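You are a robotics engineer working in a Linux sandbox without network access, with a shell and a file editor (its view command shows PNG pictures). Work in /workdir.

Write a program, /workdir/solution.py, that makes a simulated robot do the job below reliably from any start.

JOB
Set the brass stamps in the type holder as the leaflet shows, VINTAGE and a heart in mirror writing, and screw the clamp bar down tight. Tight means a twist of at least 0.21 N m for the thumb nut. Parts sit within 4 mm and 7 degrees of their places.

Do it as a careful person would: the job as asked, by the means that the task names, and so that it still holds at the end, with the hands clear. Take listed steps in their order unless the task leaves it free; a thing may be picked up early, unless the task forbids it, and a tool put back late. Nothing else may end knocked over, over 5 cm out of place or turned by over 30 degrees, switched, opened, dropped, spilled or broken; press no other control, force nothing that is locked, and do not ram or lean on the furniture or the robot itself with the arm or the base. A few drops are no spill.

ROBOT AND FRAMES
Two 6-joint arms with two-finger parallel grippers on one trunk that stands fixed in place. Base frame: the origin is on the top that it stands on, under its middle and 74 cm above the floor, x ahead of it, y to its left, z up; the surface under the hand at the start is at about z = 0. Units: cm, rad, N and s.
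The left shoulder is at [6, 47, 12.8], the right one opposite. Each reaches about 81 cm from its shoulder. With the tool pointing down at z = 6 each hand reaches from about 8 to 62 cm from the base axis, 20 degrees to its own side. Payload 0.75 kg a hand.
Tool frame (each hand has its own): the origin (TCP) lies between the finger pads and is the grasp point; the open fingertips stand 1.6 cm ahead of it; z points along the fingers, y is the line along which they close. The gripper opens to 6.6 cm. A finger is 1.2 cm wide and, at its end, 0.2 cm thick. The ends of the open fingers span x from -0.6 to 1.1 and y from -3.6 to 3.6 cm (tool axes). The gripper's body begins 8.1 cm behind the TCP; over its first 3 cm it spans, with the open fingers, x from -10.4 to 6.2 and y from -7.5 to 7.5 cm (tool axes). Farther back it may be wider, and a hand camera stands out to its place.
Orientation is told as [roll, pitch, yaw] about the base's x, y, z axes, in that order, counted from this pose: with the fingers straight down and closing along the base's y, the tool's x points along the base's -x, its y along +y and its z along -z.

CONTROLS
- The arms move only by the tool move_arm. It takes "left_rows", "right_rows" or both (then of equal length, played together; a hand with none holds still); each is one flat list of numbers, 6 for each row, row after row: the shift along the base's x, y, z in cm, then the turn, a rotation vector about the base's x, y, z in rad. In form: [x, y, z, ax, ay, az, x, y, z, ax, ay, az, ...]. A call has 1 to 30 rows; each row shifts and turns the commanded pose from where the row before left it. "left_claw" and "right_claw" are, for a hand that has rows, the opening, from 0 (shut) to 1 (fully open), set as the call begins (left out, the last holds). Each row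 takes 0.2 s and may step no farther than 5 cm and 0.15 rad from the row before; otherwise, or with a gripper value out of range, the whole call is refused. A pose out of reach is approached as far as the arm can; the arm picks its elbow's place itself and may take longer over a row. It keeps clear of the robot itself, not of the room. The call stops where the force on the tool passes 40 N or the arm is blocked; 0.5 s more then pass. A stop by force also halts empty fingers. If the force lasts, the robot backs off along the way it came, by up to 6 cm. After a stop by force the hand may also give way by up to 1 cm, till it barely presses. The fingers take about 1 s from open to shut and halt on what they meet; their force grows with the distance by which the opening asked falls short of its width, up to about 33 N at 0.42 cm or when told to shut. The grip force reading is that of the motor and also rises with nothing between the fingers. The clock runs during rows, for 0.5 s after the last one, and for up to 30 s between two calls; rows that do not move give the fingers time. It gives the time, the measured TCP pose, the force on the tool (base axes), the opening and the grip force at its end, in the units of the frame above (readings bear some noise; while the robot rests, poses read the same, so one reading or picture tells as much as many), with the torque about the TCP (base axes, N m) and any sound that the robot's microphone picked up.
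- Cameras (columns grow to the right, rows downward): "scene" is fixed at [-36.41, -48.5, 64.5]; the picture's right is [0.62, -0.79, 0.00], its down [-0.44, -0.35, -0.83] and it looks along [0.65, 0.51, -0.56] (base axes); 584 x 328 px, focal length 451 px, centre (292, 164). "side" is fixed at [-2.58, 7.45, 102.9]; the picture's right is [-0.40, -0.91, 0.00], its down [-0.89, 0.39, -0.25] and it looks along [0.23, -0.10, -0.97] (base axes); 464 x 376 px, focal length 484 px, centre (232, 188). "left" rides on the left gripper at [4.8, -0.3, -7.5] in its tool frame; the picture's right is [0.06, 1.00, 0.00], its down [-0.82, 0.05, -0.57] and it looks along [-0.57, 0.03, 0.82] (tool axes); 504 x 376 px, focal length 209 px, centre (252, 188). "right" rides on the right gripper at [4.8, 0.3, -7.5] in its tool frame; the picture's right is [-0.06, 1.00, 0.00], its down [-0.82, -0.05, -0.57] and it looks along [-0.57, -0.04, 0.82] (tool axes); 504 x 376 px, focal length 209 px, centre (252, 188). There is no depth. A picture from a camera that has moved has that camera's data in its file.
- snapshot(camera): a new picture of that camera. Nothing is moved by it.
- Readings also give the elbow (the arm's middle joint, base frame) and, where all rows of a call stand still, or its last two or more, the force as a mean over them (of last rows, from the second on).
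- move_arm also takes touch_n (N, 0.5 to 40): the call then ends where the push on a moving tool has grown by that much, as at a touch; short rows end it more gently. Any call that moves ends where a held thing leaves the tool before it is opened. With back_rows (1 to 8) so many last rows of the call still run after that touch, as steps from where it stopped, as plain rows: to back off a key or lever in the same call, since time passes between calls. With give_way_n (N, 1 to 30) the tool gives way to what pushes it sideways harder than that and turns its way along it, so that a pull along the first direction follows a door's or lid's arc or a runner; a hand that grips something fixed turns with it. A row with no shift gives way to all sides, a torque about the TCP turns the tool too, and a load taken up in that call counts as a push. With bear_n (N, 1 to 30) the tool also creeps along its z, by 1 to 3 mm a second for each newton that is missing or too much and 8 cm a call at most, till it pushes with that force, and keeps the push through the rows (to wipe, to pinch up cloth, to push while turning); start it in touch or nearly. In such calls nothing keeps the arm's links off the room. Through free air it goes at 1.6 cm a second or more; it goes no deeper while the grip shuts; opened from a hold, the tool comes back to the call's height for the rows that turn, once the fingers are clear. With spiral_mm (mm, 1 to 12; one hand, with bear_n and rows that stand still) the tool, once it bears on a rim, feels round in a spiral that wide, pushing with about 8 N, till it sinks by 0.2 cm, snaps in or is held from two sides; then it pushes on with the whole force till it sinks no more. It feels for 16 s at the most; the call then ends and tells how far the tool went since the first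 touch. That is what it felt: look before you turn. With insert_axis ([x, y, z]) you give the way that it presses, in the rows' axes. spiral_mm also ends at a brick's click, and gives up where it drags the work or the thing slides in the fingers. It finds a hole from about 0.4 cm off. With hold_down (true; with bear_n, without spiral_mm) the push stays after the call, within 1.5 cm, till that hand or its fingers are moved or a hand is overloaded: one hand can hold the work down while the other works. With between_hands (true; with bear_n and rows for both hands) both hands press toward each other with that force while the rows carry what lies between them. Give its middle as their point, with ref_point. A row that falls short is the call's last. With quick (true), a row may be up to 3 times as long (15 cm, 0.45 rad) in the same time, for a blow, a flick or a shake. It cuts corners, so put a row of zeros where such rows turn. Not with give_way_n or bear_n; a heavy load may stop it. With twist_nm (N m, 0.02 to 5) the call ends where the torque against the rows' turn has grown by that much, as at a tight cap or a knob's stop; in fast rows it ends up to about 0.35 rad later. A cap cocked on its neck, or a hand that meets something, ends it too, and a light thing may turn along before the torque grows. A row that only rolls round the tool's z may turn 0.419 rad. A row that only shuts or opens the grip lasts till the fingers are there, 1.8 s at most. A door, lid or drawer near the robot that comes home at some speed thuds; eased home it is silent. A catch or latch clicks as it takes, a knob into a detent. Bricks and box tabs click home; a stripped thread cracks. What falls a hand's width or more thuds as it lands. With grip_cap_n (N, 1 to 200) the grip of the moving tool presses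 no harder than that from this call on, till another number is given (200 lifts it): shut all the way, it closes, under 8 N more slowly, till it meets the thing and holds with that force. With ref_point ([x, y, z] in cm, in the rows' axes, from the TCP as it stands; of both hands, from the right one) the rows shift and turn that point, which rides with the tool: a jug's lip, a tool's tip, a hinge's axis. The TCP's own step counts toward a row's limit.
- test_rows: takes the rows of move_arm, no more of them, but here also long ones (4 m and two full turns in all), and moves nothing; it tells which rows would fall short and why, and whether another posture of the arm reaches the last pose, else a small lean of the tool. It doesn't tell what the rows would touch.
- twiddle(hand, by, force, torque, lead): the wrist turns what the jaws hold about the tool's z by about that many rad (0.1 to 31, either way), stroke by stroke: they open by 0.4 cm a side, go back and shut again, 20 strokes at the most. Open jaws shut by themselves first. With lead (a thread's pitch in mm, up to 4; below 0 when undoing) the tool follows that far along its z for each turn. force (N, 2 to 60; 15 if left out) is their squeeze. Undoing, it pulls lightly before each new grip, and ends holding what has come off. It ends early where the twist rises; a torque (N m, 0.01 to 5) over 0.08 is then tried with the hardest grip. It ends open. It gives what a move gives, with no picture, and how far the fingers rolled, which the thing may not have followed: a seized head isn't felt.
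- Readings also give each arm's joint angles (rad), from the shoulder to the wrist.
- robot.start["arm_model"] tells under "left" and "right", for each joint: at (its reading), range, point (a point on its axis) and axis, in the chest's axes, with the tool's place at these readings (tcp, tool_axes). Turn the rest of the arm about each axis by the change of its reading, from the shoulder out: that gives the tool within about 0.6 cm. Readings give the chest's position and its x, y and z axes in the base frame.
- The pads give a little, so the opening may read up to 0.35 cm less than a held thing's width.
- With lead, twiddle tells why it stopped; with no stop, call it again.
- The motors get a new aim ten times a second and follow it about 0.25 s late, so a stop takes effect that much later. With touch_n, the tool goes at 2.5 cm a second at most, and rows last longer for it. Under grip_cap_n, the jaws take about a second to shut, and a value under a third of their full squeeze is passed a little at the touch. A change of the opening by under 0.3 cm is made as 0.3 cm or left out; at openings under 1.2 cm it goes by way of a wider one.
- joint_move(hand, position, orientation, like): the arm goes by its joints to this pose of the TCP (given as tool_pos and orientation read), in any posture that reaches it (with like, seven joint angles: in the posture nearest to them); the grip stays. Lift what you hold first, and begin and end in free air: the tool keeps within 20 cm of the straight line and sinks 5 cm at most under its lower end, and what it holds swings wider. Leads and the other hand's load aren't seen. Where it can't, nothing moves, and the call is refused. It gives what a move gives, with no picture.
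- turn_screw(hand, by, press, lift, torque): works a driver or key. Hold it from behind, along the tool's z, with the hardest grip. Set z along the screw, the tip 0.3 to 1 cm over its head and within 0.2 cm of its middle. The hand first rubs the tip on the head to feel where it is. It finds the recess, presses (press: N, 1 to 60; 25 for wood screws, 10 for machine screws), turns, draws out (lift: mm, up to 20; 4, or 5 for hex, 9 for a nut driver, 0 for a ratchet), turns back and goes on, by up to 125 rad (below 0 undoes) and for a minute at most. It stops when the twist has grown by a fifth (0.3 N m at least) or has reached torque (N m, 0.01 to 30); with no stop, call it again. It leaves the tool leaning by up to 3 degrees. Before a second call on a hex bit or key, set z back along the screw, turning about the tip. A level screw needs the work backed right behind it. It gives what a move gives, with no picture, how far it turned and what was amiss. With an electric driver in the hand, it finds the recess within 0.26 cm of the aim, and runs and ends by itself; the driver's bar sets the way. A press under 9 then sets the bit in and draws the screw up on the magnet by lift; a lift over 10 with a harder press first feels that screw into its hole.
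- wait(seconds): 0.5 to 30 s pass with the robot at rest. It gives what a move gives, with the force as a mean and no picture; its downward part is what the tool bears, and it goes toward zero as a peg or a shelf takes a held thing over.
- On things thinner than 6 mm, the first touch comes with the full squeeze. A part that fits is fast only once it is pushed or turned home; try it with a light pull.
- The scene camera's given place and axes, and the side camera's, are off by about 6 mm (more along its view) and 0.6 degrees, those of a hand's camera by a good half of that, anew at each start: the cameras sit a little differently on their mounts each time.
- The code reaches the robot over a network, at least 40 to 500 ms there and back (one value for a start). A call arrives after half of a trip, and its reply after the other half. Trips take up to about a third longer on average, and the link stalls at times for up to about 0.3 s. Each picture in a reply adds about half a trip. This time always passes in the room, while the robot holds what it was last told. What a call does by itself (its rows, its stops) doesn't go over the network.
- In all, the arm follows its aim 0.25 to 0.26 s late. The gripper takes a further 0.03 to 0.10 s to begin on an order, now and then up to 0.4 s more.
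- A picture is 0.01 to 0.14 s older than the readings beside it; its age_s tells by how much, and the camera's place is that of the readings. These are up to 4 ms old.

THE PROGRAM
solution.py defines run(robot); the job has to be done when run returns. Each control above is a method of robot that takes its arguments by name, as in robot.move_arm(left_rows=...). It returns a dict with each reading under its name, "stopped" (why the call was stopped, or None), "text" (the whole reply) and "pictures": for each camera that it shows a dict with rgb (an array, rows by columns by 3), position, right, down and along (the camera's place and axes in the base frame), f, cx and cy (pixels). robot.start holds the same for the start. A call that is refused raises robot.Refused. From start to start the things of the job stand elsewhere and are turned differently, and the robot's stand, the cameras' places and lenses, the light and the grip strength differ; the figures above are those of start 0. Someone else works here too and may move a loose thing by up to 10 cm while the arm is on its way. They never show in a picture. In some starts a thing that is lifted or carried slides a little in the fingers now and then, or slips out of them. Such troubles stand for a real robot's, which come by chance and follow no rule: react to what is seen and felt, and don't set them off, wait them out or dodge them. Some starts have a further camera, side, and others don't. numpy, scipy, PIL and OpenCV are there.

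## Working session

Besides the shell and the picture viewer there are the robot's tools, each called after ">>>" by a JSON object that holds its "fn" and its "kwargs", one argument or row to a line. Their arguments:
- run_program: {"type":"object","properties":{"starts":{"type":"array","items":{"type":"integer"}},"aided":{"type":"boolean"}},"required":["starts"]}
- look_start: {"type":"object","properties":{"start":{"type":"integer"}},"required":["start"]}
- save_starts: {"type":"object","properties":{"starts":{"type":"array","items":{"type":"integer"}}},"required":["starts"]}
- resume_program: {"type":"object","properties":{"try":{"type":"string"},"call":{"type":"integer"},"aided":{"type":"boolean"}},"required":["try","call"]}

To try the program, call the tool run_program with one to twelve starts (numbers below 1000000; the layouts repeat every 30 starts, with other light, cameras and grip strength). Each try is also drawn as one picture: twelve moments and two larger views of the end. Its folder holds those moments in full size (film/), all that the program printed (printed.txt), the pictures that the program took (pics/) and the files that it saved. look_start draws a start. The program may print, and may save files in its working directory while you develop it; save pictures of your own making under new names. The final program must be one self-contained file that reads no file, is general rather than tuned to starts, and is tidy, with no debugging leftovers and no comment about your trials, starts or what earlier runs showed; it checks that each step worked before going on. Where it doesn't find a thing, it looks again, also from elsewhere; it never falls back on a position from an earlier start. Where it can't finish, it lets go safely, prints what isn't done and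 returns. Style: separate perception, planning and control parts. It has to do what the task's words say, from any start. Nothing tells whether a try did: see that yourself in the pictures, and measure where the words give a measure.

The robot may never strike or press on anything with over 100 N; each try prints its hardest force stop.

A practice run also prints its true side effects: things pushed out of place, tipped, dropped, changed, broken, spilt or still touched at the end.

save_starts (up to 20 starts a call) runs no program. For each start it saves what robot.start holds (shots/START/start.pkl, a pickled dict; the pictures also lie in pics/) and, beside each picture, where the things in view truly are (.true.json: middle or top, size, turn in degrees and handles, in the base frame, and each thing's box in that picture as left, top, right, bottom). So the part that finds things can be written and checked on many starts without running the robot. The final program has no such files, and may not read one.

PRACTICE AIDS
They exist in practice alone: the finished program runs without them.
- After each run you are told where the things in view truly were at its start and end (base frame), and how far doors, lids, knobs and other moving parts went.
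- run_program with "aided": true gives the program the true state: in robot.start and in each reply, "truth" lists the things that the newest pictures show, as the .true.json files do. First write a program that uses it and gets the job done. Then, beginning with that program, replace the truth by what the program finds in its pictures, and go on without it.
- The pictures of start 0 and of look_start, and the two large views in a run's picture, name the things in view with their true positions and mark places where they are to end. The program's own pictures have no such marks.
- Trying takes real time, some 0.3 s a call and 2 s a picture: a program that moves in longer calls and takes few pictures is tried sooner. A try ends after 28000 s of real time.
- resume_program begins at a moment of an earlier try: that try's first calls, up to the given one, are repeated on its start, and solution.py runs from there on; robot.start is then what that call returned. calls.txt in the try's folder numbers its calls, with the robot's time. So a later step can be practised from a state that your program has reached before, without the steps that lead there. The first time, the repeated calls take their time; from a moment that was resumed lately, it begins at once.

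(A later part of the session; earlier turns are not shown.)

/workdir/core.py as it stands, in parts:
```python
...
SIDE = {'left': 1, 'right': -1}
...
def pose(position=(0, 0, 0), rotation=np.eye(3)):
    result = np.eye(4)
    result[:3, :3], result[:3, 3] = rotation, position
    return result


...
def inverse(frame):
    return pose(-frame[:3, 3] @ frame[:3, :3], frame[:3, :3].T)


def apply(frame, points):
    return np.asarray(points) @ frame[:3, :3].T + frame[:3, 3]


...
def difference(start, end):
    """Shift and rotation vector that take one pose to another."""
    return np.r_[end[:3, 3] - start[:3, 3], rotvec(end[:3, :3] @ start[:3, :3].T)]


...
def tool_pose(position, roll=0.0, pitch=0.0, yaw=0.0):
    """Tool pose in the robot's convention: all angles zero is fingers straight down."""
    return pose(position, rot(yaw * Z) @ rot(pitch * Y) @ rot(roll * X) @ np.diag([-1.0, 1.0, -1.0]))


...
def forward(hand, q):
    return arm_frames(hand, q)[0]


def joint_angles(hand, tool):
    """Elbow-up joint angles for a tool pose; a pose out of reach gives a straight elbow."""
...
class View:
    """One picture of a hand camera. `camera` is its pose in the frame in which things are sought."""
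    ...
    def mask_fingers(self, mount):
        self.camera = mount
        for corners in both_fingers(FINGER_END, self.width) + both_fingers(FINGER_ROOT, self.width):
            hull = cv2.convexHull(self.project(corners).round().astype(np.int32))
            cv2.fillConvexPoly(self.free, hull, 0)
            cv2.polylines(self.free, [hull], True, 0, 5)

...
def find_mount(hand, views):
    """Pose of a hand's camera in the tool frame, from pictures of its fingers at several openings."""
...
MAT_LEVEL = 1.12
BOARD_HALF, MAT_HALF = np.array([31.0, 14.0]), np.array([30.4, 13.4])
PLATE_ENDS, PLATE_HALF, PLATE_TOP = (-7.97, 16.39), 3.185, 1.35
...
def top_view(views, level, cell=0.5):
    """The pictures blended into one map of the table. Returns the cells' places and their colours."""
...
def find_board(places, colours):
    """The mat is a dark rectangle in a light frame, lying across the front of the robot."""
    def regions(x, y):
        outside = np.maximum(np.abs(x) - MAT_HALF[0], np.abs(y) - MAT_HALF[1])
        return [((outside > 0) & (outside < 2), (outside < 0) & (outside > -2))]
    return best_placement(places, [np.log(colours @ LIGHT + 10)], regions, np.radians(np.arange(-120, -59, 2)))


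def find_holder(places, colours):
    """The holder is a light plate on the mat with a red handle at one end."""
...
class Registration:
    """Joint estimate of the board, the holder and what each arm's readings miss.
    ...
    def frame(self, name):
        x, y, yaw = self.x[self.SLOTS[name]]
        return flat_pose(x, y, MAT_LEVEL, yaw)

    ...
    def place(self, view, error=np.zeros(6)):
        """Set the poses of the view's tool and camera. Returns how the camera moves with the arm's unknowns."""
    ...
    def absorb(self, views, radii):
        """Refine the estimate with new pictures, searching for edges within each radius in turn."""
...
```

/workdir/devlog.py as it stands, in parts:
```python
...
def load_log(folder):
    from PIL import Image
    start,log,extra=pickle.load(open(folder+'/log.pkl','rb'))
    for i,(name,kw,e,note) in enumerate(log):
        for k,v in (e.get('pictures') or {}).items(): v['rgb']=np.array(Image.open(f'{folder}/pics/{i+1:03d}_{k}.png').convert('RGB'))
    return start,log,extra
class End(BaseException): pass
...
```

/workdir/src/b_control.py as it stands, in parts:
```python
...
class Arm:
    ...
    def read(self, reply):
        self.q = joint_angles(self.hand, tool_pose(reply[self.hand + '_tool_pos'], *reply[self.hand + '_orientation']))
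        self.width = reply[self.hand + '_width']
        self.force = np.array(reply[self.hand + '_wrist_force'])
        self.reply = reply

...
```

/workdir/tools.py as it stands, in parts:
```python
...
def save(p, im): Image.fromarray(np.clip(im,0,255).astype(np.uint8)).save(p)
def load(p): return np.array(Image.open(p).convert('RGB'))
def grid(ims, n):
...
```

```bash
cd /workdir && cat > tmp/m5.py <<'EOF'
import sys; sys.path.insert(0,'/workdir')
from core import *; import pickle
np.set_printoptions(precision=1,suppress=True,linewidth=220,formatter={'float':lambda x:f'{x:6.1f}'})
S,L,_=pickle.load(open(sys.argv[1]+'/log.pkl','rb')); h='right'; D=[];G=[];R2=[]
for name,kw,e,note in L:
    if not note or note[0]!='step' or abs(note[2][0])>0.03: continue
    T=tool_pose(e[h+'_tool_pos'],*e[h+'_orientation']); rows=np.reshape(kw['right_rows'],(-1,6))
    got=difference(forward(h,note[3]),T); sc=np.array([10,10,10,1e3,1e3,1e3])
    print(note[1],rows.sum(0)*sc,got*sc,(got-rows.sum(0))*sc)
    D.append(rows.sum(0)*sc);G.append(got*sc);R2.append(np.c_[rows[:,:3].round(1),rows[:,3:].round(2)].sum(0)*sc)
D,G,R2=map(np.array,(D,G,R2)); E=G-D
print('sd',E.std(0),'with rounding',(G-R2).std(0)); print('lag1 corr',[np.corrcoef(E[1:,i],E[:-1,i])[0,1].round(2) for i in range(6)])
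print('corr with cmd change',[np.corrcoef(E[1:,i],D[1:,i]-D[:-1,i])[0,1].round(2) for i in range(6)])
EOF
python3 tmp/m5.py $(ls -d runs/*_start0 | tail -1)
```

```text
0 [  -3.5    2.8    1.6   11.7   -2.0   -4.0] [  -4.0    3.5    1.1   14.0   -1.5  -10.0] [  -0.5    0.7   -0.5    2.2    0.6   -6.0]
0 [  -5.5    2.1    2.4   14.8    6.1    2.3] [  -5.1    2.1    2.1   12.0   -1.2    0.0] [   0.4   -0.0   -0.3   -2.8   -7.3   -2.2]
0 [  -5.5    1.3   -1.5    4.2    2.5    1.4] [  -5.0    1.2   -1.6    2.9    4.6    3.3] [   0.5   -0.1   -0.1   -1.3    2.0    1.9]
0 [  -2.4    2.1    2.4   12.4   -0.6   -5.0] [  -2.8    2.1    2.0    9.7   -2.8   -3.1] [  -0.4    0.0   -0.4   -2.8   -2.1    1.9]
0 [  -6.2    0.4   -0.6    5.6   10.5   -4.3] [  -5.9    0.5    0.5   11.6   13.1   -3.9] [   0.3    0.1    1.1    6.0    2.6    0.3]
0 [  -5.4    2.3    2.0   11.6    5.7    0.6] [  -5.0    3.0    2.3   14.7    2.3   -4.6] [   0.4    0.7    0.3    3.1   -3.4   -5.2]
0 [  -4.4   -0.2    1.8    8.1    3.3   -0.6] [  -4.3    0.6    1.6    3.7    3.3    1.3] [   0.1    0.8   -0.2   -4.4    0.0    2.0]
0 [  -5.7    0.9    1.0    6.0    9.7   -3.6] [  -5.5    1.0   -0.3    2.9    4.5   -0.6] [   0.2    0.1   -1.3   -3.1   -5.2    3.1]
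0 [  -2.1    0.1    2.1   11.6    0.8   -2.2] [  -1.0    0.2    2.0   14.3    0.2   -3.7] [   1.1    0.1   -0.1    2.7   -0.6   -1.5]
2 [   4.4   -0.6    0.1   -4.3   -8.8    0.1] [   3.3   -0.9    0.4   -0.9   -4.9    0.6] [  -1.1   -0.3    0.3    3.4    3.8    0.5]
2 [   4.0   -1.7   -1.1   -7.9   -5.6    5.0] [   2.8   -1.0   -0.5  -11.4   -7.1    1.4] [  -1.2    0.7    0.6   -3.5   -1.5   -3.7]
2 [   2.2   -1.1   -3.7  -13.8    1.4    8.5] [   3.6   -1.4   -4.2  -13.8   -3.8   13.6] [   1.4   -0.3   -0.5   -0.0   -5.2    5.2]
2 [   3.9   -1.4   -3.4  -13.6   -1.7    7.6] [   3.3   -1.2   -3.7   -9.6    3.5    4.1] [  -0.6    0.2   -0.3    4.1    5.2   -3.5]
2 [   6.6   -1.3   -0.4   -6.1   -5.0    0.6] [   7.1   -1.1   -0.9   -5.9   -5.2    2.8] [   0.5    0.2   -0.5    0.2   -0.1    2.2]
2 [   5.3   -0.3   -1.8   -6.8   -9.2    6.4] [   4.3    0.7   -1.5  -10.4   -8.6    8.7] [  -1.0    1.0    0.3   -3.5    0.6    2.3]
2 [   6.0   -4.7   -4.9  -23.3   -1.7    3.5] [   6.5   -5.3   -4.0  -21.8   -4.0    2.9] [   0.5   -0.6    0.9    1.6   -2.2   -0.6]
2 [   3.8   -0.2   -2.4  -10.7   -6.2    3.8] [   3.9   -0.8   -3.2  -11.7   -4.4    2.0] [   0.1   -0.6   -0.8   -1.0    1.8   -1.8]
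2 [   5.5   -2.7   -3.9  -14.6   -1.4    3.4] [   4.9   -1.9   -3.7  -10.6   -3.6    3.0] [  -0.6    0.8    0.2    4.0   -2.2   -0.4]
6 [  -1.5    0.4    2.0   10.3   -1.6   -0.9] [  -0.4    0.0    1.5   13.8   -2.1   -1.0] [   1.1   -0.4   -0.5    3.5   -0.5   -0.1]
6 [  -5.0    0.7    0.1    6.5    0.2    5.5] [  -3.0   -0.5    1.4    6.9   -1.0    3.0] [   2.0   -1.2    1.3    0.4   -1.2   -2.5]
6 [  -4.5   -0.8   -0.4    1.5    7.2   -1.5] [  -5.0   -0.4   -0.2    4.0    6.5    0.3] [  -0.5    0.4    0.2    2.5   -0.8    1.8]
6 [  -5.4    2.6    1.1    9.5    1.8    1.4] [  -5.7    1.7    0.9    2.7    4.6   -1.8] [  -0.3   -0.9   -0.2   -6.8    2.9   -3.2]
6 [  -5.2    2.6    2.3   13.5    1.7   -0.7] [  -5.0    3.6    2.4   12.7   -2.9    4.0] [   0.2    1.0    0.1   -0.8   -4.6    4.7]
6 [  -6.5    2.1    0.6   10.3    4.6    5.0] [  -6.2    1.8    0.5   15.6    2.8    2.3] [   0.3   -0.3   -0.1    5.3   -1.8   -2.7]
6 [  -4.2    2.2    4.7   16.4    5.7   -7.7] [  -3.9    2.5    4.2   17.0    5.6   -3.4] [   0.3    0.3   -0.5    0.6   -0.1    4.3]
6 [  -2.3    1.0    2.0    9.1    6.4   -9.8] [  -2.6    1.0    2.1   10.6    9.5  -11.0] [  -0.3   -0.0    0.1    1.5    3.1   -1.2]
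6 [  -6.1   -0.3   -1.6   -1.3    3.4    3.8] [  -5.6   -1.0   -1.4   -1.0    0.2   -2.0] [   0.5   -0.7    0.2    0.3   -3.2   -5.8]
sd [   0.7    0.6    0.6    3.1    2.9    3.1] with rounding [   0.9    0.8    0.6    7.0    4.6    4.9]
lag1 corr [np.float64(-0.24), np.float64(-0.27), np.float64(-0.11), np.float64(-0.07), np.float64(-0.43), np.float64(-0.39)]
corr with cmd change [np.float64(-0.45), np.float64(-0.23), np.float64(-0.5), np.float64(-0.14), np.float64(-0.45), np.float64(-0.62)]
```

```bash
cd /workdir && cat > tmp/m6.py <<'EOF'
import sys; sys.path.insert(0,'/workdir')
from core import *; import pickle
np.set_printoptions(precision=1,suppress=True,linewidth=220,formatter={'float':lambda x:f'{x:6.1f}'})
S,L,_=pickle.load(open(sys.argv[1]+'/log.pkl','rb')); h='right'; E=[];F=[];W=[];sc=np.array([10,10,10,1e3,1e3,1e3]); ql=None
for name,kw,e,note in L:
    qr=np.array(e[h+'_joint angles'])[[0,1,3,4,5,6]]
    if note and note[0]=='step' and abs(note[2][0])<0.03:
        T=tool_pose(e[h+'_tool_pos'],*e[h+'_orientation']); rows=np.reshape(kw['right_rows'],(-1,6))
        E.append((difference(forward(h,ql),forward(h,qr))-rows.sum(0))*sc); F.append((qr-ql-note[2])*1e3); W.append((joint_angles(h,T)-qr)*1e3)
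        print(F[-1],W[-1],difference(forward(h,qr),T)*sc)
    ql=qr
print(np.std(E,0),np.std(F,0),np.std(W,0))
EOF
python3 tmp/m6.py $(ls -d runs/*_start0 | tail -1)
```

```text
[   2.6    0.7    0.6    2.8   -3.9    8.9] [  -1.0   -0.8    0.2   -1.0   -0.2   -0.6] [   0.6   -0.2    0.3    0.5   -1.2   -0.1]
[  -0.1   -0.7   -0.4   -9.4   -1.8    5.0] [   1.6    0.3    0.4    0.0    1.1    1.5] [  -0.9   -0.1   -0.3   -1.8    0.8    0.2]
[   0.4    2.3   -2.3    3.2    3.6   -4.4] [  -0.7   -1.7    0.9   -1.1   -2.7    1.6] [   0.6    0.1    0.5    2.8   -2.1   -2.2]
[   0.0   -0.8    1.7   -3.2   -2.3    1.5] [   1.4    0.3   -1.7   -0.9    1.2    1.2] [  -0.4    0.3    0.3   -0.2   -0.8    0.5]
[  -1.2   -3.2    2.0    3.2   -3.1   -4.5] [   0.0   -0.2   -1.3    0.9    1.2    1.4] [  -0.1    0.2    0.5    0.5    0.8   -1.5]
[   0.1   -2.1    0.6   -4.2   -4.7    5.9] [  -0.8    0.3   -0.0    1.8    0.3    1.0] [   0.0   -0.0   -0.1   -0.0    1.9   -2.3]
[   0.1    6.9   -8.3   -0.6    7.7   -2.2] [  -0.3   -1.1    0.3    0.9   -0.6    3.0] [  -0.0    0.1    0.5    1.4    0.7   -3.6]
[   0.1    2.4    1.1   -3.9   -2.7    0.8] [   1.7   -0.9   -0.8   -1.3    1.0    2.8] [  -0.6    0.2    0.7    0.2   -1.0   -0.6]
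[  -0.8   -0.7    2.1    0.6   -3.2   -0.6] [  -0.9   -0.8    0.5    1.3   -0.5   -0.8] [   0.2   -0.0    0.3    1.3    0.8   -0.5]
[   1.4   -3.5    4.5    3.0   -4.3   -2.5] [  -0.3   -0.5    0.8    1.2    0.5    1.4] [  -0.2   -0.2    0.0   -0.4    1.5   -2.0]
[   3.0    3.0   -4.1   -0.2    6.0    8.7] [   0.7   -1.7   -0.4   -1.8    0.3    1.7] [   0.1    0.0    0.9    1.1   -2.2   -0.5]
[  -1.0   -1.4    0.7   -5.9   -3.3   -4.7] [   0.4   -0.2    0.3   -0.5    0.8    1.1] [  -0.2   -0.2   -0.0   -1.1   -0.1   -0.5]
[  -0.6   -1.5    3.0    4.3   -3.2    2.0] [  -0.3   -0.0    0.7    2.0    0.0   -0.7] [  -0.3   -0.1   -0.2   -0.0    2.0   -0.2]
[  -0.5    2.4   -0.4    2.0   -0.3   -4.1] [  -0.7   -1.0    0.7    0.1   -0.6    0.4] [   0.3   -0.1    0.3    0.9   -0.2   -1.1]
[   2.1    2.7   -6.9   -0.7    5.9    2.3] [  -0.1    0.3    0.1    0.0    0.6   -1.0] [  -0.0   -0.2   -0.2   -1.0    0.4    0.9]
[  -0.7   -2.7    2.1   -2.4   -0.8   -0.4] [  -0.3   -0.9    1.1    1.0    0.1   -0.4] [  -0.2   -0.3    0.1    0.1    1.0   -0.2]
[  -1.5   -0.7    3.9    3.2   -1.8   -1.7] [  -0.1   -0.3    0.3   -0.8    0.6    1.4] [   0.1   -0.3    0.0   -0.9   -0.5   -1.3]
[   1.0   -1.2    1.7   -0.6   -3.4    3.3] [   0.9   -0.7    0.5   -0.6   -0.6    0.6] [  -0.3    0.1    0.2    0.5   -0.9    0.5]
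[  -2.4   -0.7    3.9    1.7   -4.8   -2.2] [   0.2   -1.3   -0.5   -1.6   -0.9    1.5] [   0.3    0.3    0.8    2.0   -2.4   -0.8]
[  -4.6   -5.9    2.7   -1.7    0.4   -0.7] [   0.2    0.9   -1.9   -1.0    0.3    0.6] [   0.2    0.4    0.1    0.3   -1.1   -0.1]
[   1.6   -0.7    0.3   -1.6   -2.4    0.6] [  -0.1    0.4   -0.8    0.9   -0.1   -0.7] [  -0.0    0.3    0.0    0.7    0.6    0.4]
[   0.1    3.3   -3.2    2.1    7.9    1.5] [  -0.4   -1.1    0.4   -0.9   -0.3    1.1] [   0.4   -0.1    0.4    0.7   -1.1   -1.3]
[   1.9    1.6   -4.9   -6.1    1.2   -0.3] [  -0.2    0.1    0.1    0.4    0.3    0.5] [   0.0   -0.1   -0.1   -0.4    0.6   -0.8]
[  -1.6   -2.3    6.5    0.1   -6.5    2.5] [   0.6   -1.8    1.0    0.5   -1.9   -0.7] [  -0.3    0.2    0.6    2.8   -0.5    1.0]
[  -0.1    0.1    1.6    0.8   -0.8   -7.3] [  -0.1   -0.4   -1.3    0.3   -1.9    1.3] [   0.2    0.7    0.6    3.5   -0.7   -1.6]
[  -1.1   -1.3   -1.8    3.5   -0.3    1.0] [   0.1    0.1    1.8    0.6   -2.4   -0.6] [  -0.1    0.0   -0.5    0.7    0.2    0.2]
[  -0.4   -3.7    7.4   -2.6   -7.2    4.7] [   0.6    0.5   -1.0   -0.4    1.8    1.6] [  -0.2   -0.0    0.0   -1.4    0.2   -0.7]
[   0.9    0.6    0.8    3.0    3.5    3.5] [   1.6    2.7    3.6    3.4    4.0    3.9] [   0.7    0.7    0.9    1.0    1.1    1.1]
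```

```bash
cd /workdir && cat > tmp/m7.py <<'EOF'
import sys; sys.path.insert(0,'/workdir')
from core import *; import pickle
np.set_printoptions(precision=2,suppress=True,linewidth=220)
def campose(p):
    U,_,V=np.linalg.svd(np.array([p['right'],p['down'],p['along']]).T); return pose(p['position'],U@V)
for s in (0,4,20):
    S,L,_=pickle.load(open(f'runs/005_start{s}/log.pkl','rb'))
    M={h:inverse(tool_pose(S[h+'_tool_pos'],*S[h+'_orientation']))@campose(S['pictures'][h]) for h in SIDE}; D=[]
    for name,kw,e,note in L:
        if name=='snapshot':
            h=kw['camera']; T=campose(e['pictures'][h])@inverse(M[h]); D.append(difference(forward(h,note[2]),T)*[10,10,10,1e3,1e3,1e3])
    print(np.std(D,0),np.abs(D).max(0),np.mean(D,0))
EOF
python3 tmp/m7.py
```

```text
[0.38 0.31 0.2  1.73 1.86 1.15] [0.75 0.88 0.72 4.35 6.35 6.51] [ 0.01 -0.07 -0.08 -0.09 -0.02 -0.54]
[0.3  0.26 0.2  1.84 1.71 1.  ] [0.79 0.62 0.51 6.05 4.18 2.33] [ 0.12  0.03 -0.04  0.74  0.31  0.25]
[0.26 0.26 0.19 1.2  1.39 0.88] [0.58 0.6  0.5  3.01 3.9  3.23] [ 0.02 -0.02 -0.02 -0.23  0.82 -0.29]
```

```bash
cd /workdir && cat > tmp/m7.py <<'EOF'
import sys; sys.path.insert(0,'/workdir')
from core import *; import pickle
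np.set_printoptions(precision=2,suppress=True,linewidth=220)
def campose(p):
    U,_,V=np.linalg.svd(np.array([p['right'],p['down'],p['along']]).T); return pose(p['position'],U@V)
for s in (0,4,20):
    S,L,_=pickle.load(open(f'runs/005_start{s}/log.pkl','rb'))
    M={h:inverse(tool_pose(S[h+'_tool_pos'],*S[h+'_orientation']))@campose(S['pictures'][h]) for h in SIDE}; D={h:[] for h in SIDE}
    for name,kw,e,note in L:
        if name=='snapshot':
            h=kw['camera']; T=campose(e['pictures'][h])@inverse(M[h]); D[h].append(difference(np.eye(4),inverse(forward(h,note[2]))@T)*[10,10,10,1e3,1e3,1e3])
    for h in D: print(np.std(D[h],0),np.mean(D[h],0))
print(np.array(D['left'])[:22])
EOF
python3 tmp/m7.py
```

```text
[0.32 0.28 0.23 0.97 2.01 1.34] [-0.39  0.03  0.13 -0.34 -0.81  0.68]
[0.21 0.23 0.13 0.92 1.6  0.67] [ 0.01 -0.19  0.03 -1.46 -1.42  0.35]
[0.18 0.19 0.15 1.2  1.25 0.8 ] [ 0.03  0.11  0.01  1.13  0.18 -0.6 ]
[0.15 0.21 0.2  1.42 1.2  1.03] [-0.39 -0.26  0.12  2.32  1.17  0.06]
[0.16 0.21 0.15 1.1  1.21 0.62] [ 0.16 -0.05 -0.02  0.37 -1.37  0.3 ]
[0.17 0.15 0.16 1.29 1.13 1.02] [-0.37  0.01  0.05  0.74 -0.42  0.23]
[[ 0.23  0.04  0.1   0.01  0.14  0.12]
 [ 0.17  0.04  0.08  0.64 -1.46  1.01]
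 [ 0.21  0.04 -0.01  0.64 -1.36  1.01]
 [ 0.32 -0.04 -0.08 -0.36 -0.91  0.44]
 [ 0.01  0.12  0.    0.35 -0.84 -0.28]
 [ 0.19  0.17  0.02  0.54 -1.37  0.47]
 [ 0.2   0.18  0.07 -0.88 -0.77  0.75]
 [-0.08 -0.53 -0.05 -0.73 -0.87 -0.38]
 [ 0.66 -0.17  0.11  1.85  0.32  1.19]
 [ 0.19 -0.15 -0.03  0.26  0.82 -0.49]
 [ 0.02  0.16  0.33 -0.52 -1.61 -0.93]
 [ 0.27 -0.14 -0.05  2.81 -1.68  0.33]
 [ 0.36  0.01 -0.08  2.53 -1.99  0.22]
 [ 0.21  0.12 -0.06 -0.27 -3.01  0.61]
 [ 0.37 -0.11 -0.11 -0.13 -1.29  0.2 ]
 [ 0.18 -0.48 -0.06  1.34 -3.03  1.04]
 [ 0.06 -0.18 -0.09  0.38 -0.72 -0.43]
 [ 0.03 -0.3   0.03  1.09 -0.22 -0.2 ]
 [-0.03 -0.01  0.27 -0.86 -4.38  0.51]
 [ 0.02  0.01 -0.18 -1.88 -1.78  1.42]
 [ 0.15 -0.2  -0.07  0.2  -0.25  0.71]
 [-0.03  0.36 -0.51  0.66 -3.32  0.47]]
```

```bash
cd /workdir && cat > tmp/r1.py <<'EOF'
import sys; sys.path.insert(0,'/workdir')
from core import *; import pickle,time
from devlog import *; from tools import *
np.set_printoptions(precision=2,suppress=True,linewidth=220)
STARTS=(0,1,2,4,5,8,9,11,12,15,20,23)
def setup(s,verbose=False):
    S,L,_=load_log(f'runs/005_start{s}'); V={}
    for name,kw,e,note in L:
        if name=='snapshot':
            tag,h,q,w=note; V.setdefault(tag,[]).append(View(e['pictures'][h],h,q,w))
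    truth={t['name']:t for t in S['truth']}
    reg=Registration(); t0=time.time()
    for h in SIDE: reg.mounts[h]=find_mount(h,[v for v in V['finger'] if v.hand==h])
    for vs in V.values():
        for v in vs: v.mask_fingers(reg.mounts[v.hand]); reg.place(v)
    t1=time.time()
    sv=V['survey']; places,col=top_view(sv,MAT_LEVEL+0.5)
    b=find_board(places,col); reg.x[18:21]=b
    inside=(np.abs(apply(inverse(reg.frame('board')),places)[...,:2])<MAT_HALF-2).all(2)
    for h in SIDE:
        c=top_view([v for v in sv if v.hand==h],MAT_LEVEL)[1][inside]; c=c[~np.isnan(c[:,0])]; gain=(70/np.median(c,0)).astype(np.float32)
        for vs in V.values():
            for v in vs:
                if v.hand==h: v.rgb*=gain
    places,col=top_view(sv,MAT_LEVEL+PLATE_TOP); hh=find_holder(places,col); reg.x[21:24]=hh; t2=time.time()
    reg.absorb(sv,(24,24,16,16,10,10,6,6,4,3,2,2)); t3=time.time()
    if verbose:
        tb,th=truth['type board'],truth['type holder']; f=lambda e,t:np.r_[e[:2]-t['centre'][:2],(np.degrees(e[2])-t['yaw']+180)%360-180]
        print(s,'coarse',f(b,tb),f(hh,th),'fine',f(reg.x[18:21],tb),f(reg.x[21:24],th),'time',np.diff([t0,t1,t2,t3]))
        print('   L',reg.x[:9]*1e3,'R',reg.x[9:18]*1e3)
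        sup=np.array([[*v.support['board'],*v.support['holder']] for v in sv]); print('   support',sup.sum(0),'worst',np.min((sup[:,0]+sup[:,2])/(sup[:,1]+sup[:,3])).round(2),'err sd',np.std([v.error for v in sv],0)*[10,10,10,1e3,1e3,1e3])
    return S,truth,reg,V
if __name__=='__main__':
    ims=[]
    for s in STARTS:
        S,truth,reg,V=setup(s,True)
        ims.append(np.nan_to_num(top_view(V['survey'],MAT_LEVEL+1,0.2)[1])[::-1,::-1])
    save('tmp/a.png',grid([np.clip(i,0,255).astype(np.uint8) for i in ims],3))
EOF
python3 tmp/r1.py
```

```text
Traceback (most recent call last):
  File "/workdir/tmp/r1.py", line 36, in <module>
    S,truth,reg,V=setup(s,True)
                  ~~~~~^^^^^^^^
  File "/workdir/tmp/r1.py", line 7, in setup
    S,L,_=load_log(f'runs/005_start{s}'); V={}
          ~~~~~~~~^^^^^^^^^^^^^^^^^^^^^^
  File "/workdir/devlog.py", line 18, in load_log
    for k,v in (e.get('pictures') or {}).items(): v['rgb']=np.array(Image.open(f'{folder}/pics/{i+1:03d}_{k}.png').convert('RGB'))
                                                                    ~~~~~~~~~~^^^^^^^^^^^^^^^^^^^^^^^^^^^^^^^^^^^^
FileNotFoundError: [Errno 2] No such file or directory: 'runs/005_start0/pics/005_left.png'
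```

View /workdir/tmp/a.png

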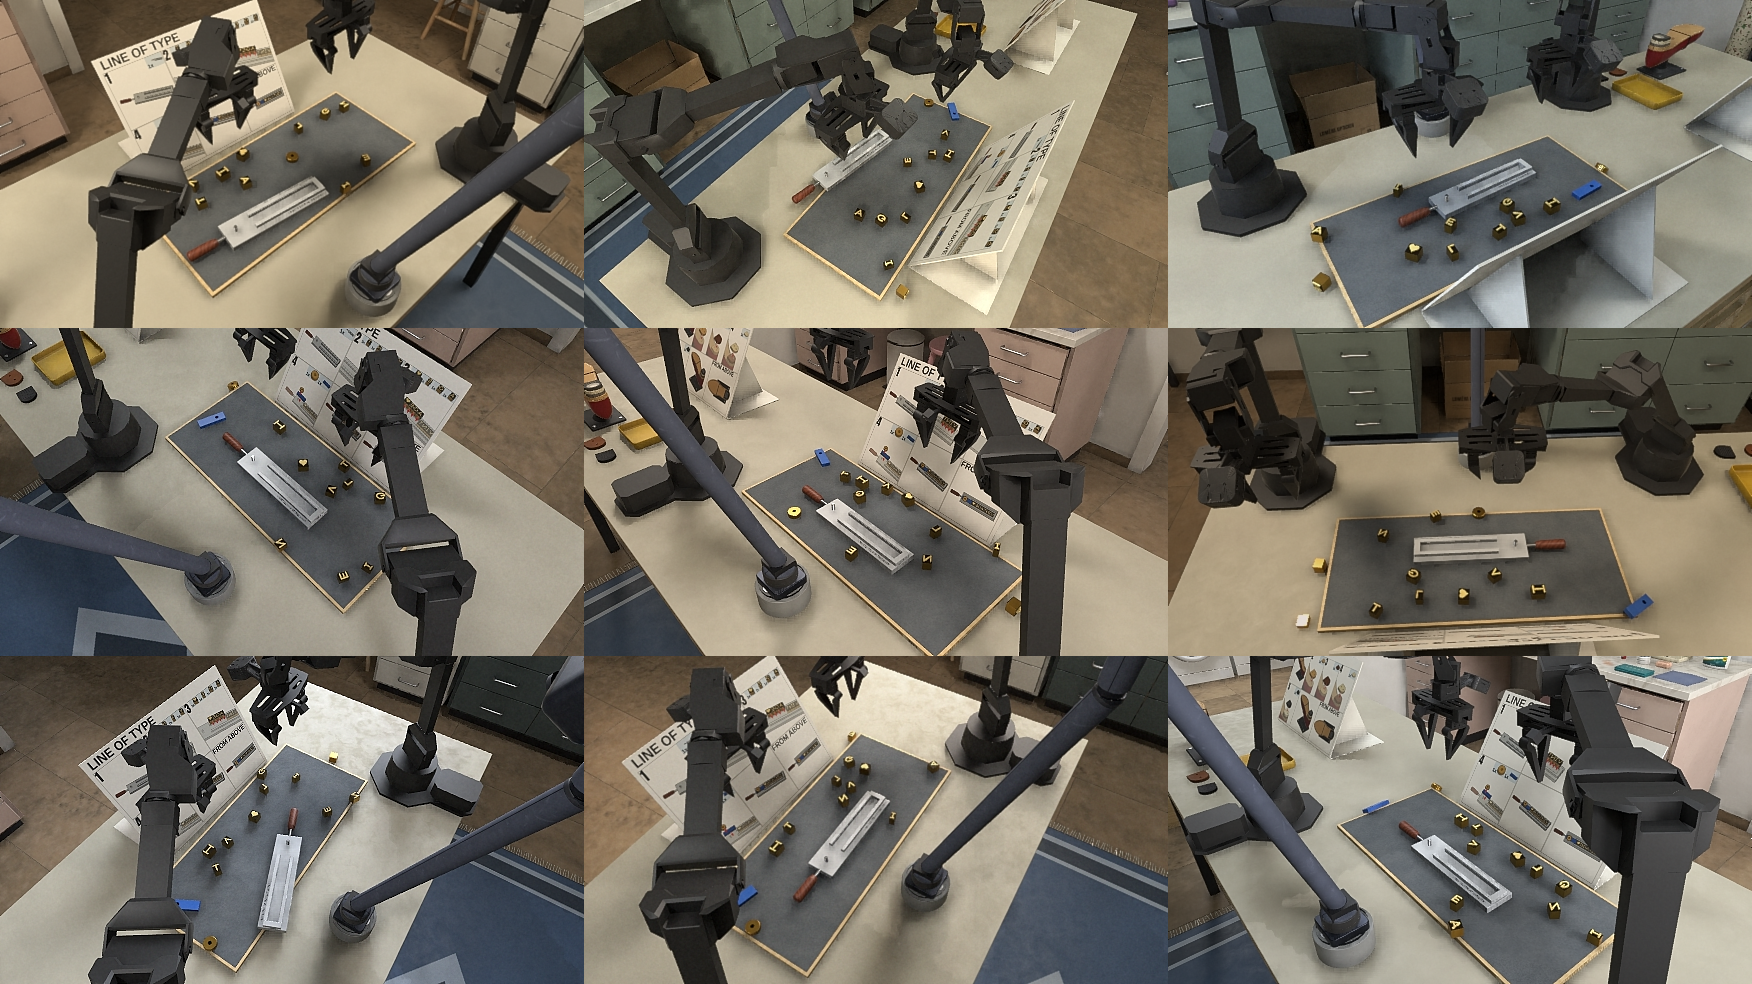

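```bash
cd /workdir && ls runs/005_start0 ; ls runs/005_start0/pics | grep png | tr '\n' ' '; echo; grep -c snapshot runs/005_start0/calls.txt; grep snapshot runs/005_start0/calls.txt | cut -d' ' -f1 | tr '\n' ' '; python3 -c "
import pickle
S,L,_=pickle.load(open('runs/005_start0/log.pkl','rb'))
print({k:v for k,v in L[4][2].items() if k!='truth'})"
```

```text
calls.txt
film
film.png
log.pkl
pics
printed.txt
solution.py
000_left.png 000_right.png 000_scene.png 000_side.png 006_left.png 009_left.png 011_left.png 019_left.png 021_left.png 024_left.png 026_left.png 029_left.png 031_left.png 034_left.png 036_left.png 039_left.png 041_left.png 044_left.png 046_left.png 053_right.png 055_right.png 058_right.png 065_right.png 068_right.png 070_right.png 073_right.png 075_right.png 078_right.png 080_right.png 082_right.png 085_right.png 088_right.png 091_right.png 093_right.png 103_left.png 106_left.png 108_left.png 111_left.png 119_left.png 126_left.png 133_left.png 136_left.png 139_left.png 142_left.png 148_left.png 151_left.png 153_left.png 155_left.png 162_left.png 172_right.png 180_right.png 188_right.png 194_right.png 200_right.png 207_right.png 212_right.png 
52
5 7 9 15 17 19 21 23 25 27 29 31 33 35 37 42 44 46 52 54 56 58 60 62 64 66 68 70 72 74 82 84 86 88 95 101 107 109 112 114 120 122 124 126 132 141 148 155 160 166 172 177 {'stopped': None, 'text': 'taken', 'taken': '', 'pictures': {'left': {'position': array([30.29, 45.64, 18.51]), 'right': array([-0.0546,  0.9979,  0.0352]), 'down': array([0.9655, 0.0437, 0.2567]), 'along': array([ 0.2546,  0.048 , -0.9659]), 'f': 208.9, 'cx': 252.0, 'cy': 188.0, 'age_s': 0.05}}}
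```

```bash
cd /workdir && python3 - <<'EOF'
s=open('devlog.py').read()
s=s.replace("""    for i,(name,kw,e,note) in enumerate(log):
        for k,v in (e.get('pictures') or {}).items(): v['rgb']=np.array(Image.open(f'{folder}/pics/{i+1:03d}_{k}.png').convert('RGB'))
""","""    import glob,os
    files=sorted((f for f in glob.glob(folder+'/pics/*.png') if not os.path.basename(f).startswith('000')),key=lambda f:int(os.path.basename(f).split('_')[0]))
    it=iter(files)
    for i,(name,kw,e,note) in enumerate(log):
        for k,v in (e.get('pictures') or {}).items():
            f=next(it); assert f.endswith(k+'.png'); v['rgb']=np.array(Image.open(f).convert('RGB')); v['file']=f
""")
open('devlog.py','w').write(s)
EOF
python3 tmp/r1.py
```

```text
0 coarse [-0.5  1.   0. ] [-0.5 -0.5  0. ] fine [-0.39  0.   -0.05] [-0.37  0.02 -0.07] time [0.05 0.74 0.29]
   L [ -4.79   9.96  -6.06  17.07  26.55 -59.43   0.4   -6.68  -0.58] R [  1.82  11.44 -10.05 -10.44  33.86  68.06  -0.68  -6.64   0.78]
   support [1211 1257 1624 1673] worst 0.88 err sd [0.39 0.24 0.19 1.2  1.4  0.72]
1 coarse [ 0.9 -0.5  3. ] [ 0.4 -0.5  2. ] fine [0.24 0.28 0.08] [0.15 0.25 0.05] time [0.05 0.76 0.28]
   L [ 1.7  -4.51  3.1  11.06  3.58 39.75  0.89 -8.55  0.57] R [-24.97  -2.3    1.99  74.12  -2.   -31.87  -2.23  -6.61  -0.11]
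   support [1227 1350 1718 1789] worst 0.85 err sd [0.34 0.34 0.29 1.3  1.39 0.91]
2 coarse [0.  0.5 0. ] [ 0.   0.5 -3. ] fine [ 0.1  -0.22 -0.45] [ 0.1  -0.18 -0.43] time [0.04 0.69 0.29]
   L [  8.67  -1.42   0.93 -33.59  -8.2  -20.66   1.78  -7.36  -0.46] R [ -6.39   4.     3.19 -15.58  23.78 -20.2   -2.03 -10.19  -0.07]
   support [1416 1457 1820 1947] worst 0.84 err sd [0.41 0.31 0.24 1.83 1.33 1.06]
4 coarse [0. 1. 0.] [0.2 0.3 0. ] fine [-0.42 -0.21 -0.3 ] [-0.43 -0.15  0.12] time [0.05 0.71 0.27]
   L [ -1.68  -4.3    4.15 -14.05   6.67 -10.79   2.77  -6.59  -0.03] R [ -0.01  -4.92   5.99 -22.27  30.88 -31.63  -2.3   -7.93  -0.53]
   support [1210 1433 1235 1281] worst 0.81 err sd [0.11 0.13 0.14 0.66 0.67 0.66]
5 coarse [-12. -19.   0.] [ 0.6 -1.   0. ] fine [-13.16 -19.44  -0.56] [0.   0.07 0.68] time [0.04 0.72 0.26]
   L [ 11.4   -0.3    1.64 -16.44  16.65  36.97   3.36  -2.5    0.58] R [  5.33  -3.64   0.92  14.53 -22.02  49.31  -4.41  -3.88   0.82]
   support [  13  984 1301 1388] worst nan err sd [0.09 0.09 0.1  0.49 0.38 0.63]
8 coarse [-0.5  0.5 -2. ] [-0.9  0.   0. ] fine [0.07 0.07 0.66] [ 0.11 -0.01  0.48] time [0.04 0.71 0.31]
   L [ 25.62 -11.91   6.86 -52.52  21.24 107.12   3.7   -4.58   1.76] R [ 23.51   5.9   -3.   -46.24 -17.49  34.44  -1.06  -6.95   0.58]
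   support [1525 1567 1908 2012] worst 0.91 err sd [0.16 0.18 0.21 1.08 0.97 1.01]
9 coarse [ 1.  -1.5  0. ] [ 0.7 -1.  -1. ] fine [-0.04  0.21  0.84] [-0.18  0.07  0.45] time [0.05 0.74 0.28]
   L [ 29.26 -10.19   9.84 -41.9   33.89  15.06   2.3  -10.45  -0.16] R [ -0.51  -6.67   8.95  35.19 -31.99  10.66  -0.93  -9.44   0.31]
   support [1245 1495 1586 1658] worst 0.78 err sd [0.35 0.26 0.26 1.33 1.64 0.95]
11 coarse [0. 1. 0.] [-0.5 -1.5  0. ] fine [-0.98  0.07  0.16] [-1.01  0.09  0.17] time [0.05 0.72 0.29]
   L [  0.03  -2.46  -2.17   8.94  67.12 -24.18   0.77  -9.5   -0.42] R [-5.12 -4.04  6.77 20.36 34.59 17.47 -1.91 -5.55  0.28]
   support [1349 1406 1715 1794] worst 0.8 err sd [0.24 0.18 0.2  1.   0.84 0.75]
12 coarse [0. 0. 0.] [ 0.3 -0.1 -1. ] fine [ 0.21 -0.02  0.05] [ 0.18 -0.04  0.22] time [0.05 0.71 0.27]
   L [  9.16  -1.18   0.63 -22.79   0.04 -11.08   1.35  -8.37  -0.34] R [ -4.3   -7.32   7.87   8.92 -12.2  -30.39  -2.63  -8.3   -0.63]
   support [1339 1448 1715 1806] worst 0.81 err sd [0.24 0.23 0.17 1.08 0.91 0.86]
15 coarse [1.5 0.5 2. ] [1. 1. 3.] fine [0.57 0.26 0.22] [0.53 0.27 0.19] time [0.04 0.71 0.3 ]
   L [ 15.31 -10.25   5.87 -25.53 -14.29 -39.08   2.08  -6.58  -1.43] R [-23.22  -9.55  -1.64  85.66 -19.01   1.21  -2.05  -7.6    1.01]
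   support [1286 1401 1901 1975] worst 0.09 err sd [0.36 0.36 0.33 1.61 1.9  1.46]
20 coarse [ 1.5 -1.   0. ] [ 1.  -0.5  0. ] fine [-0.05  0.21  0.38] [-0.08  0.2   0.39] time [0.05 0.73 0.31]
   L [ 37.24 -11.31   9.56 -75.6   26.5   13.23   3.03  -9.26  -0.47] R [-19.8   -6.83   4.04  76.4   -4.91 -12.69  -1.69  -7.21   0.92]
   support [1471 1582 2116 2228] worst 0.86 err sd [0.51 0.34 0.36 1.42 2.14 1.72]
23 coarse [-2.5  0.5  0. ] [-0.6 -0.3  0. ] fine [ 0.44 -0.04 -0.09] [ 0.45 -0.12 -0.57] time [0.04 0.72 0.28]
   L [-24.76  15.97 -12.98  68.85 -14.66  34.01   2.1   -5.81   1.62] R [ 16.16  11.52  -8.13 -53.59 -13.19  -1.15  -0.87  -3.8   -0.81]
   support [1280 1470 1314 1390] worst 0.77 err sd [0.34 0.31 0.34 1.47 1.23 0.79]/workdir/tmp/r1.py:31: RuntimeWarning: invalid value encountered in divide
  sup=np.array([[*v.support['board'],*v.support['holder']] for v in sv]); print('   support',sup.sum(0),'worst',np.min((sup[:,0]+sup[:,2])/(sup[:,1]+sup[:,3])).round(2),'err sd',np.std([v.error for v in sv],0)*[10,10,10,1e3,1e3,1e3])
```

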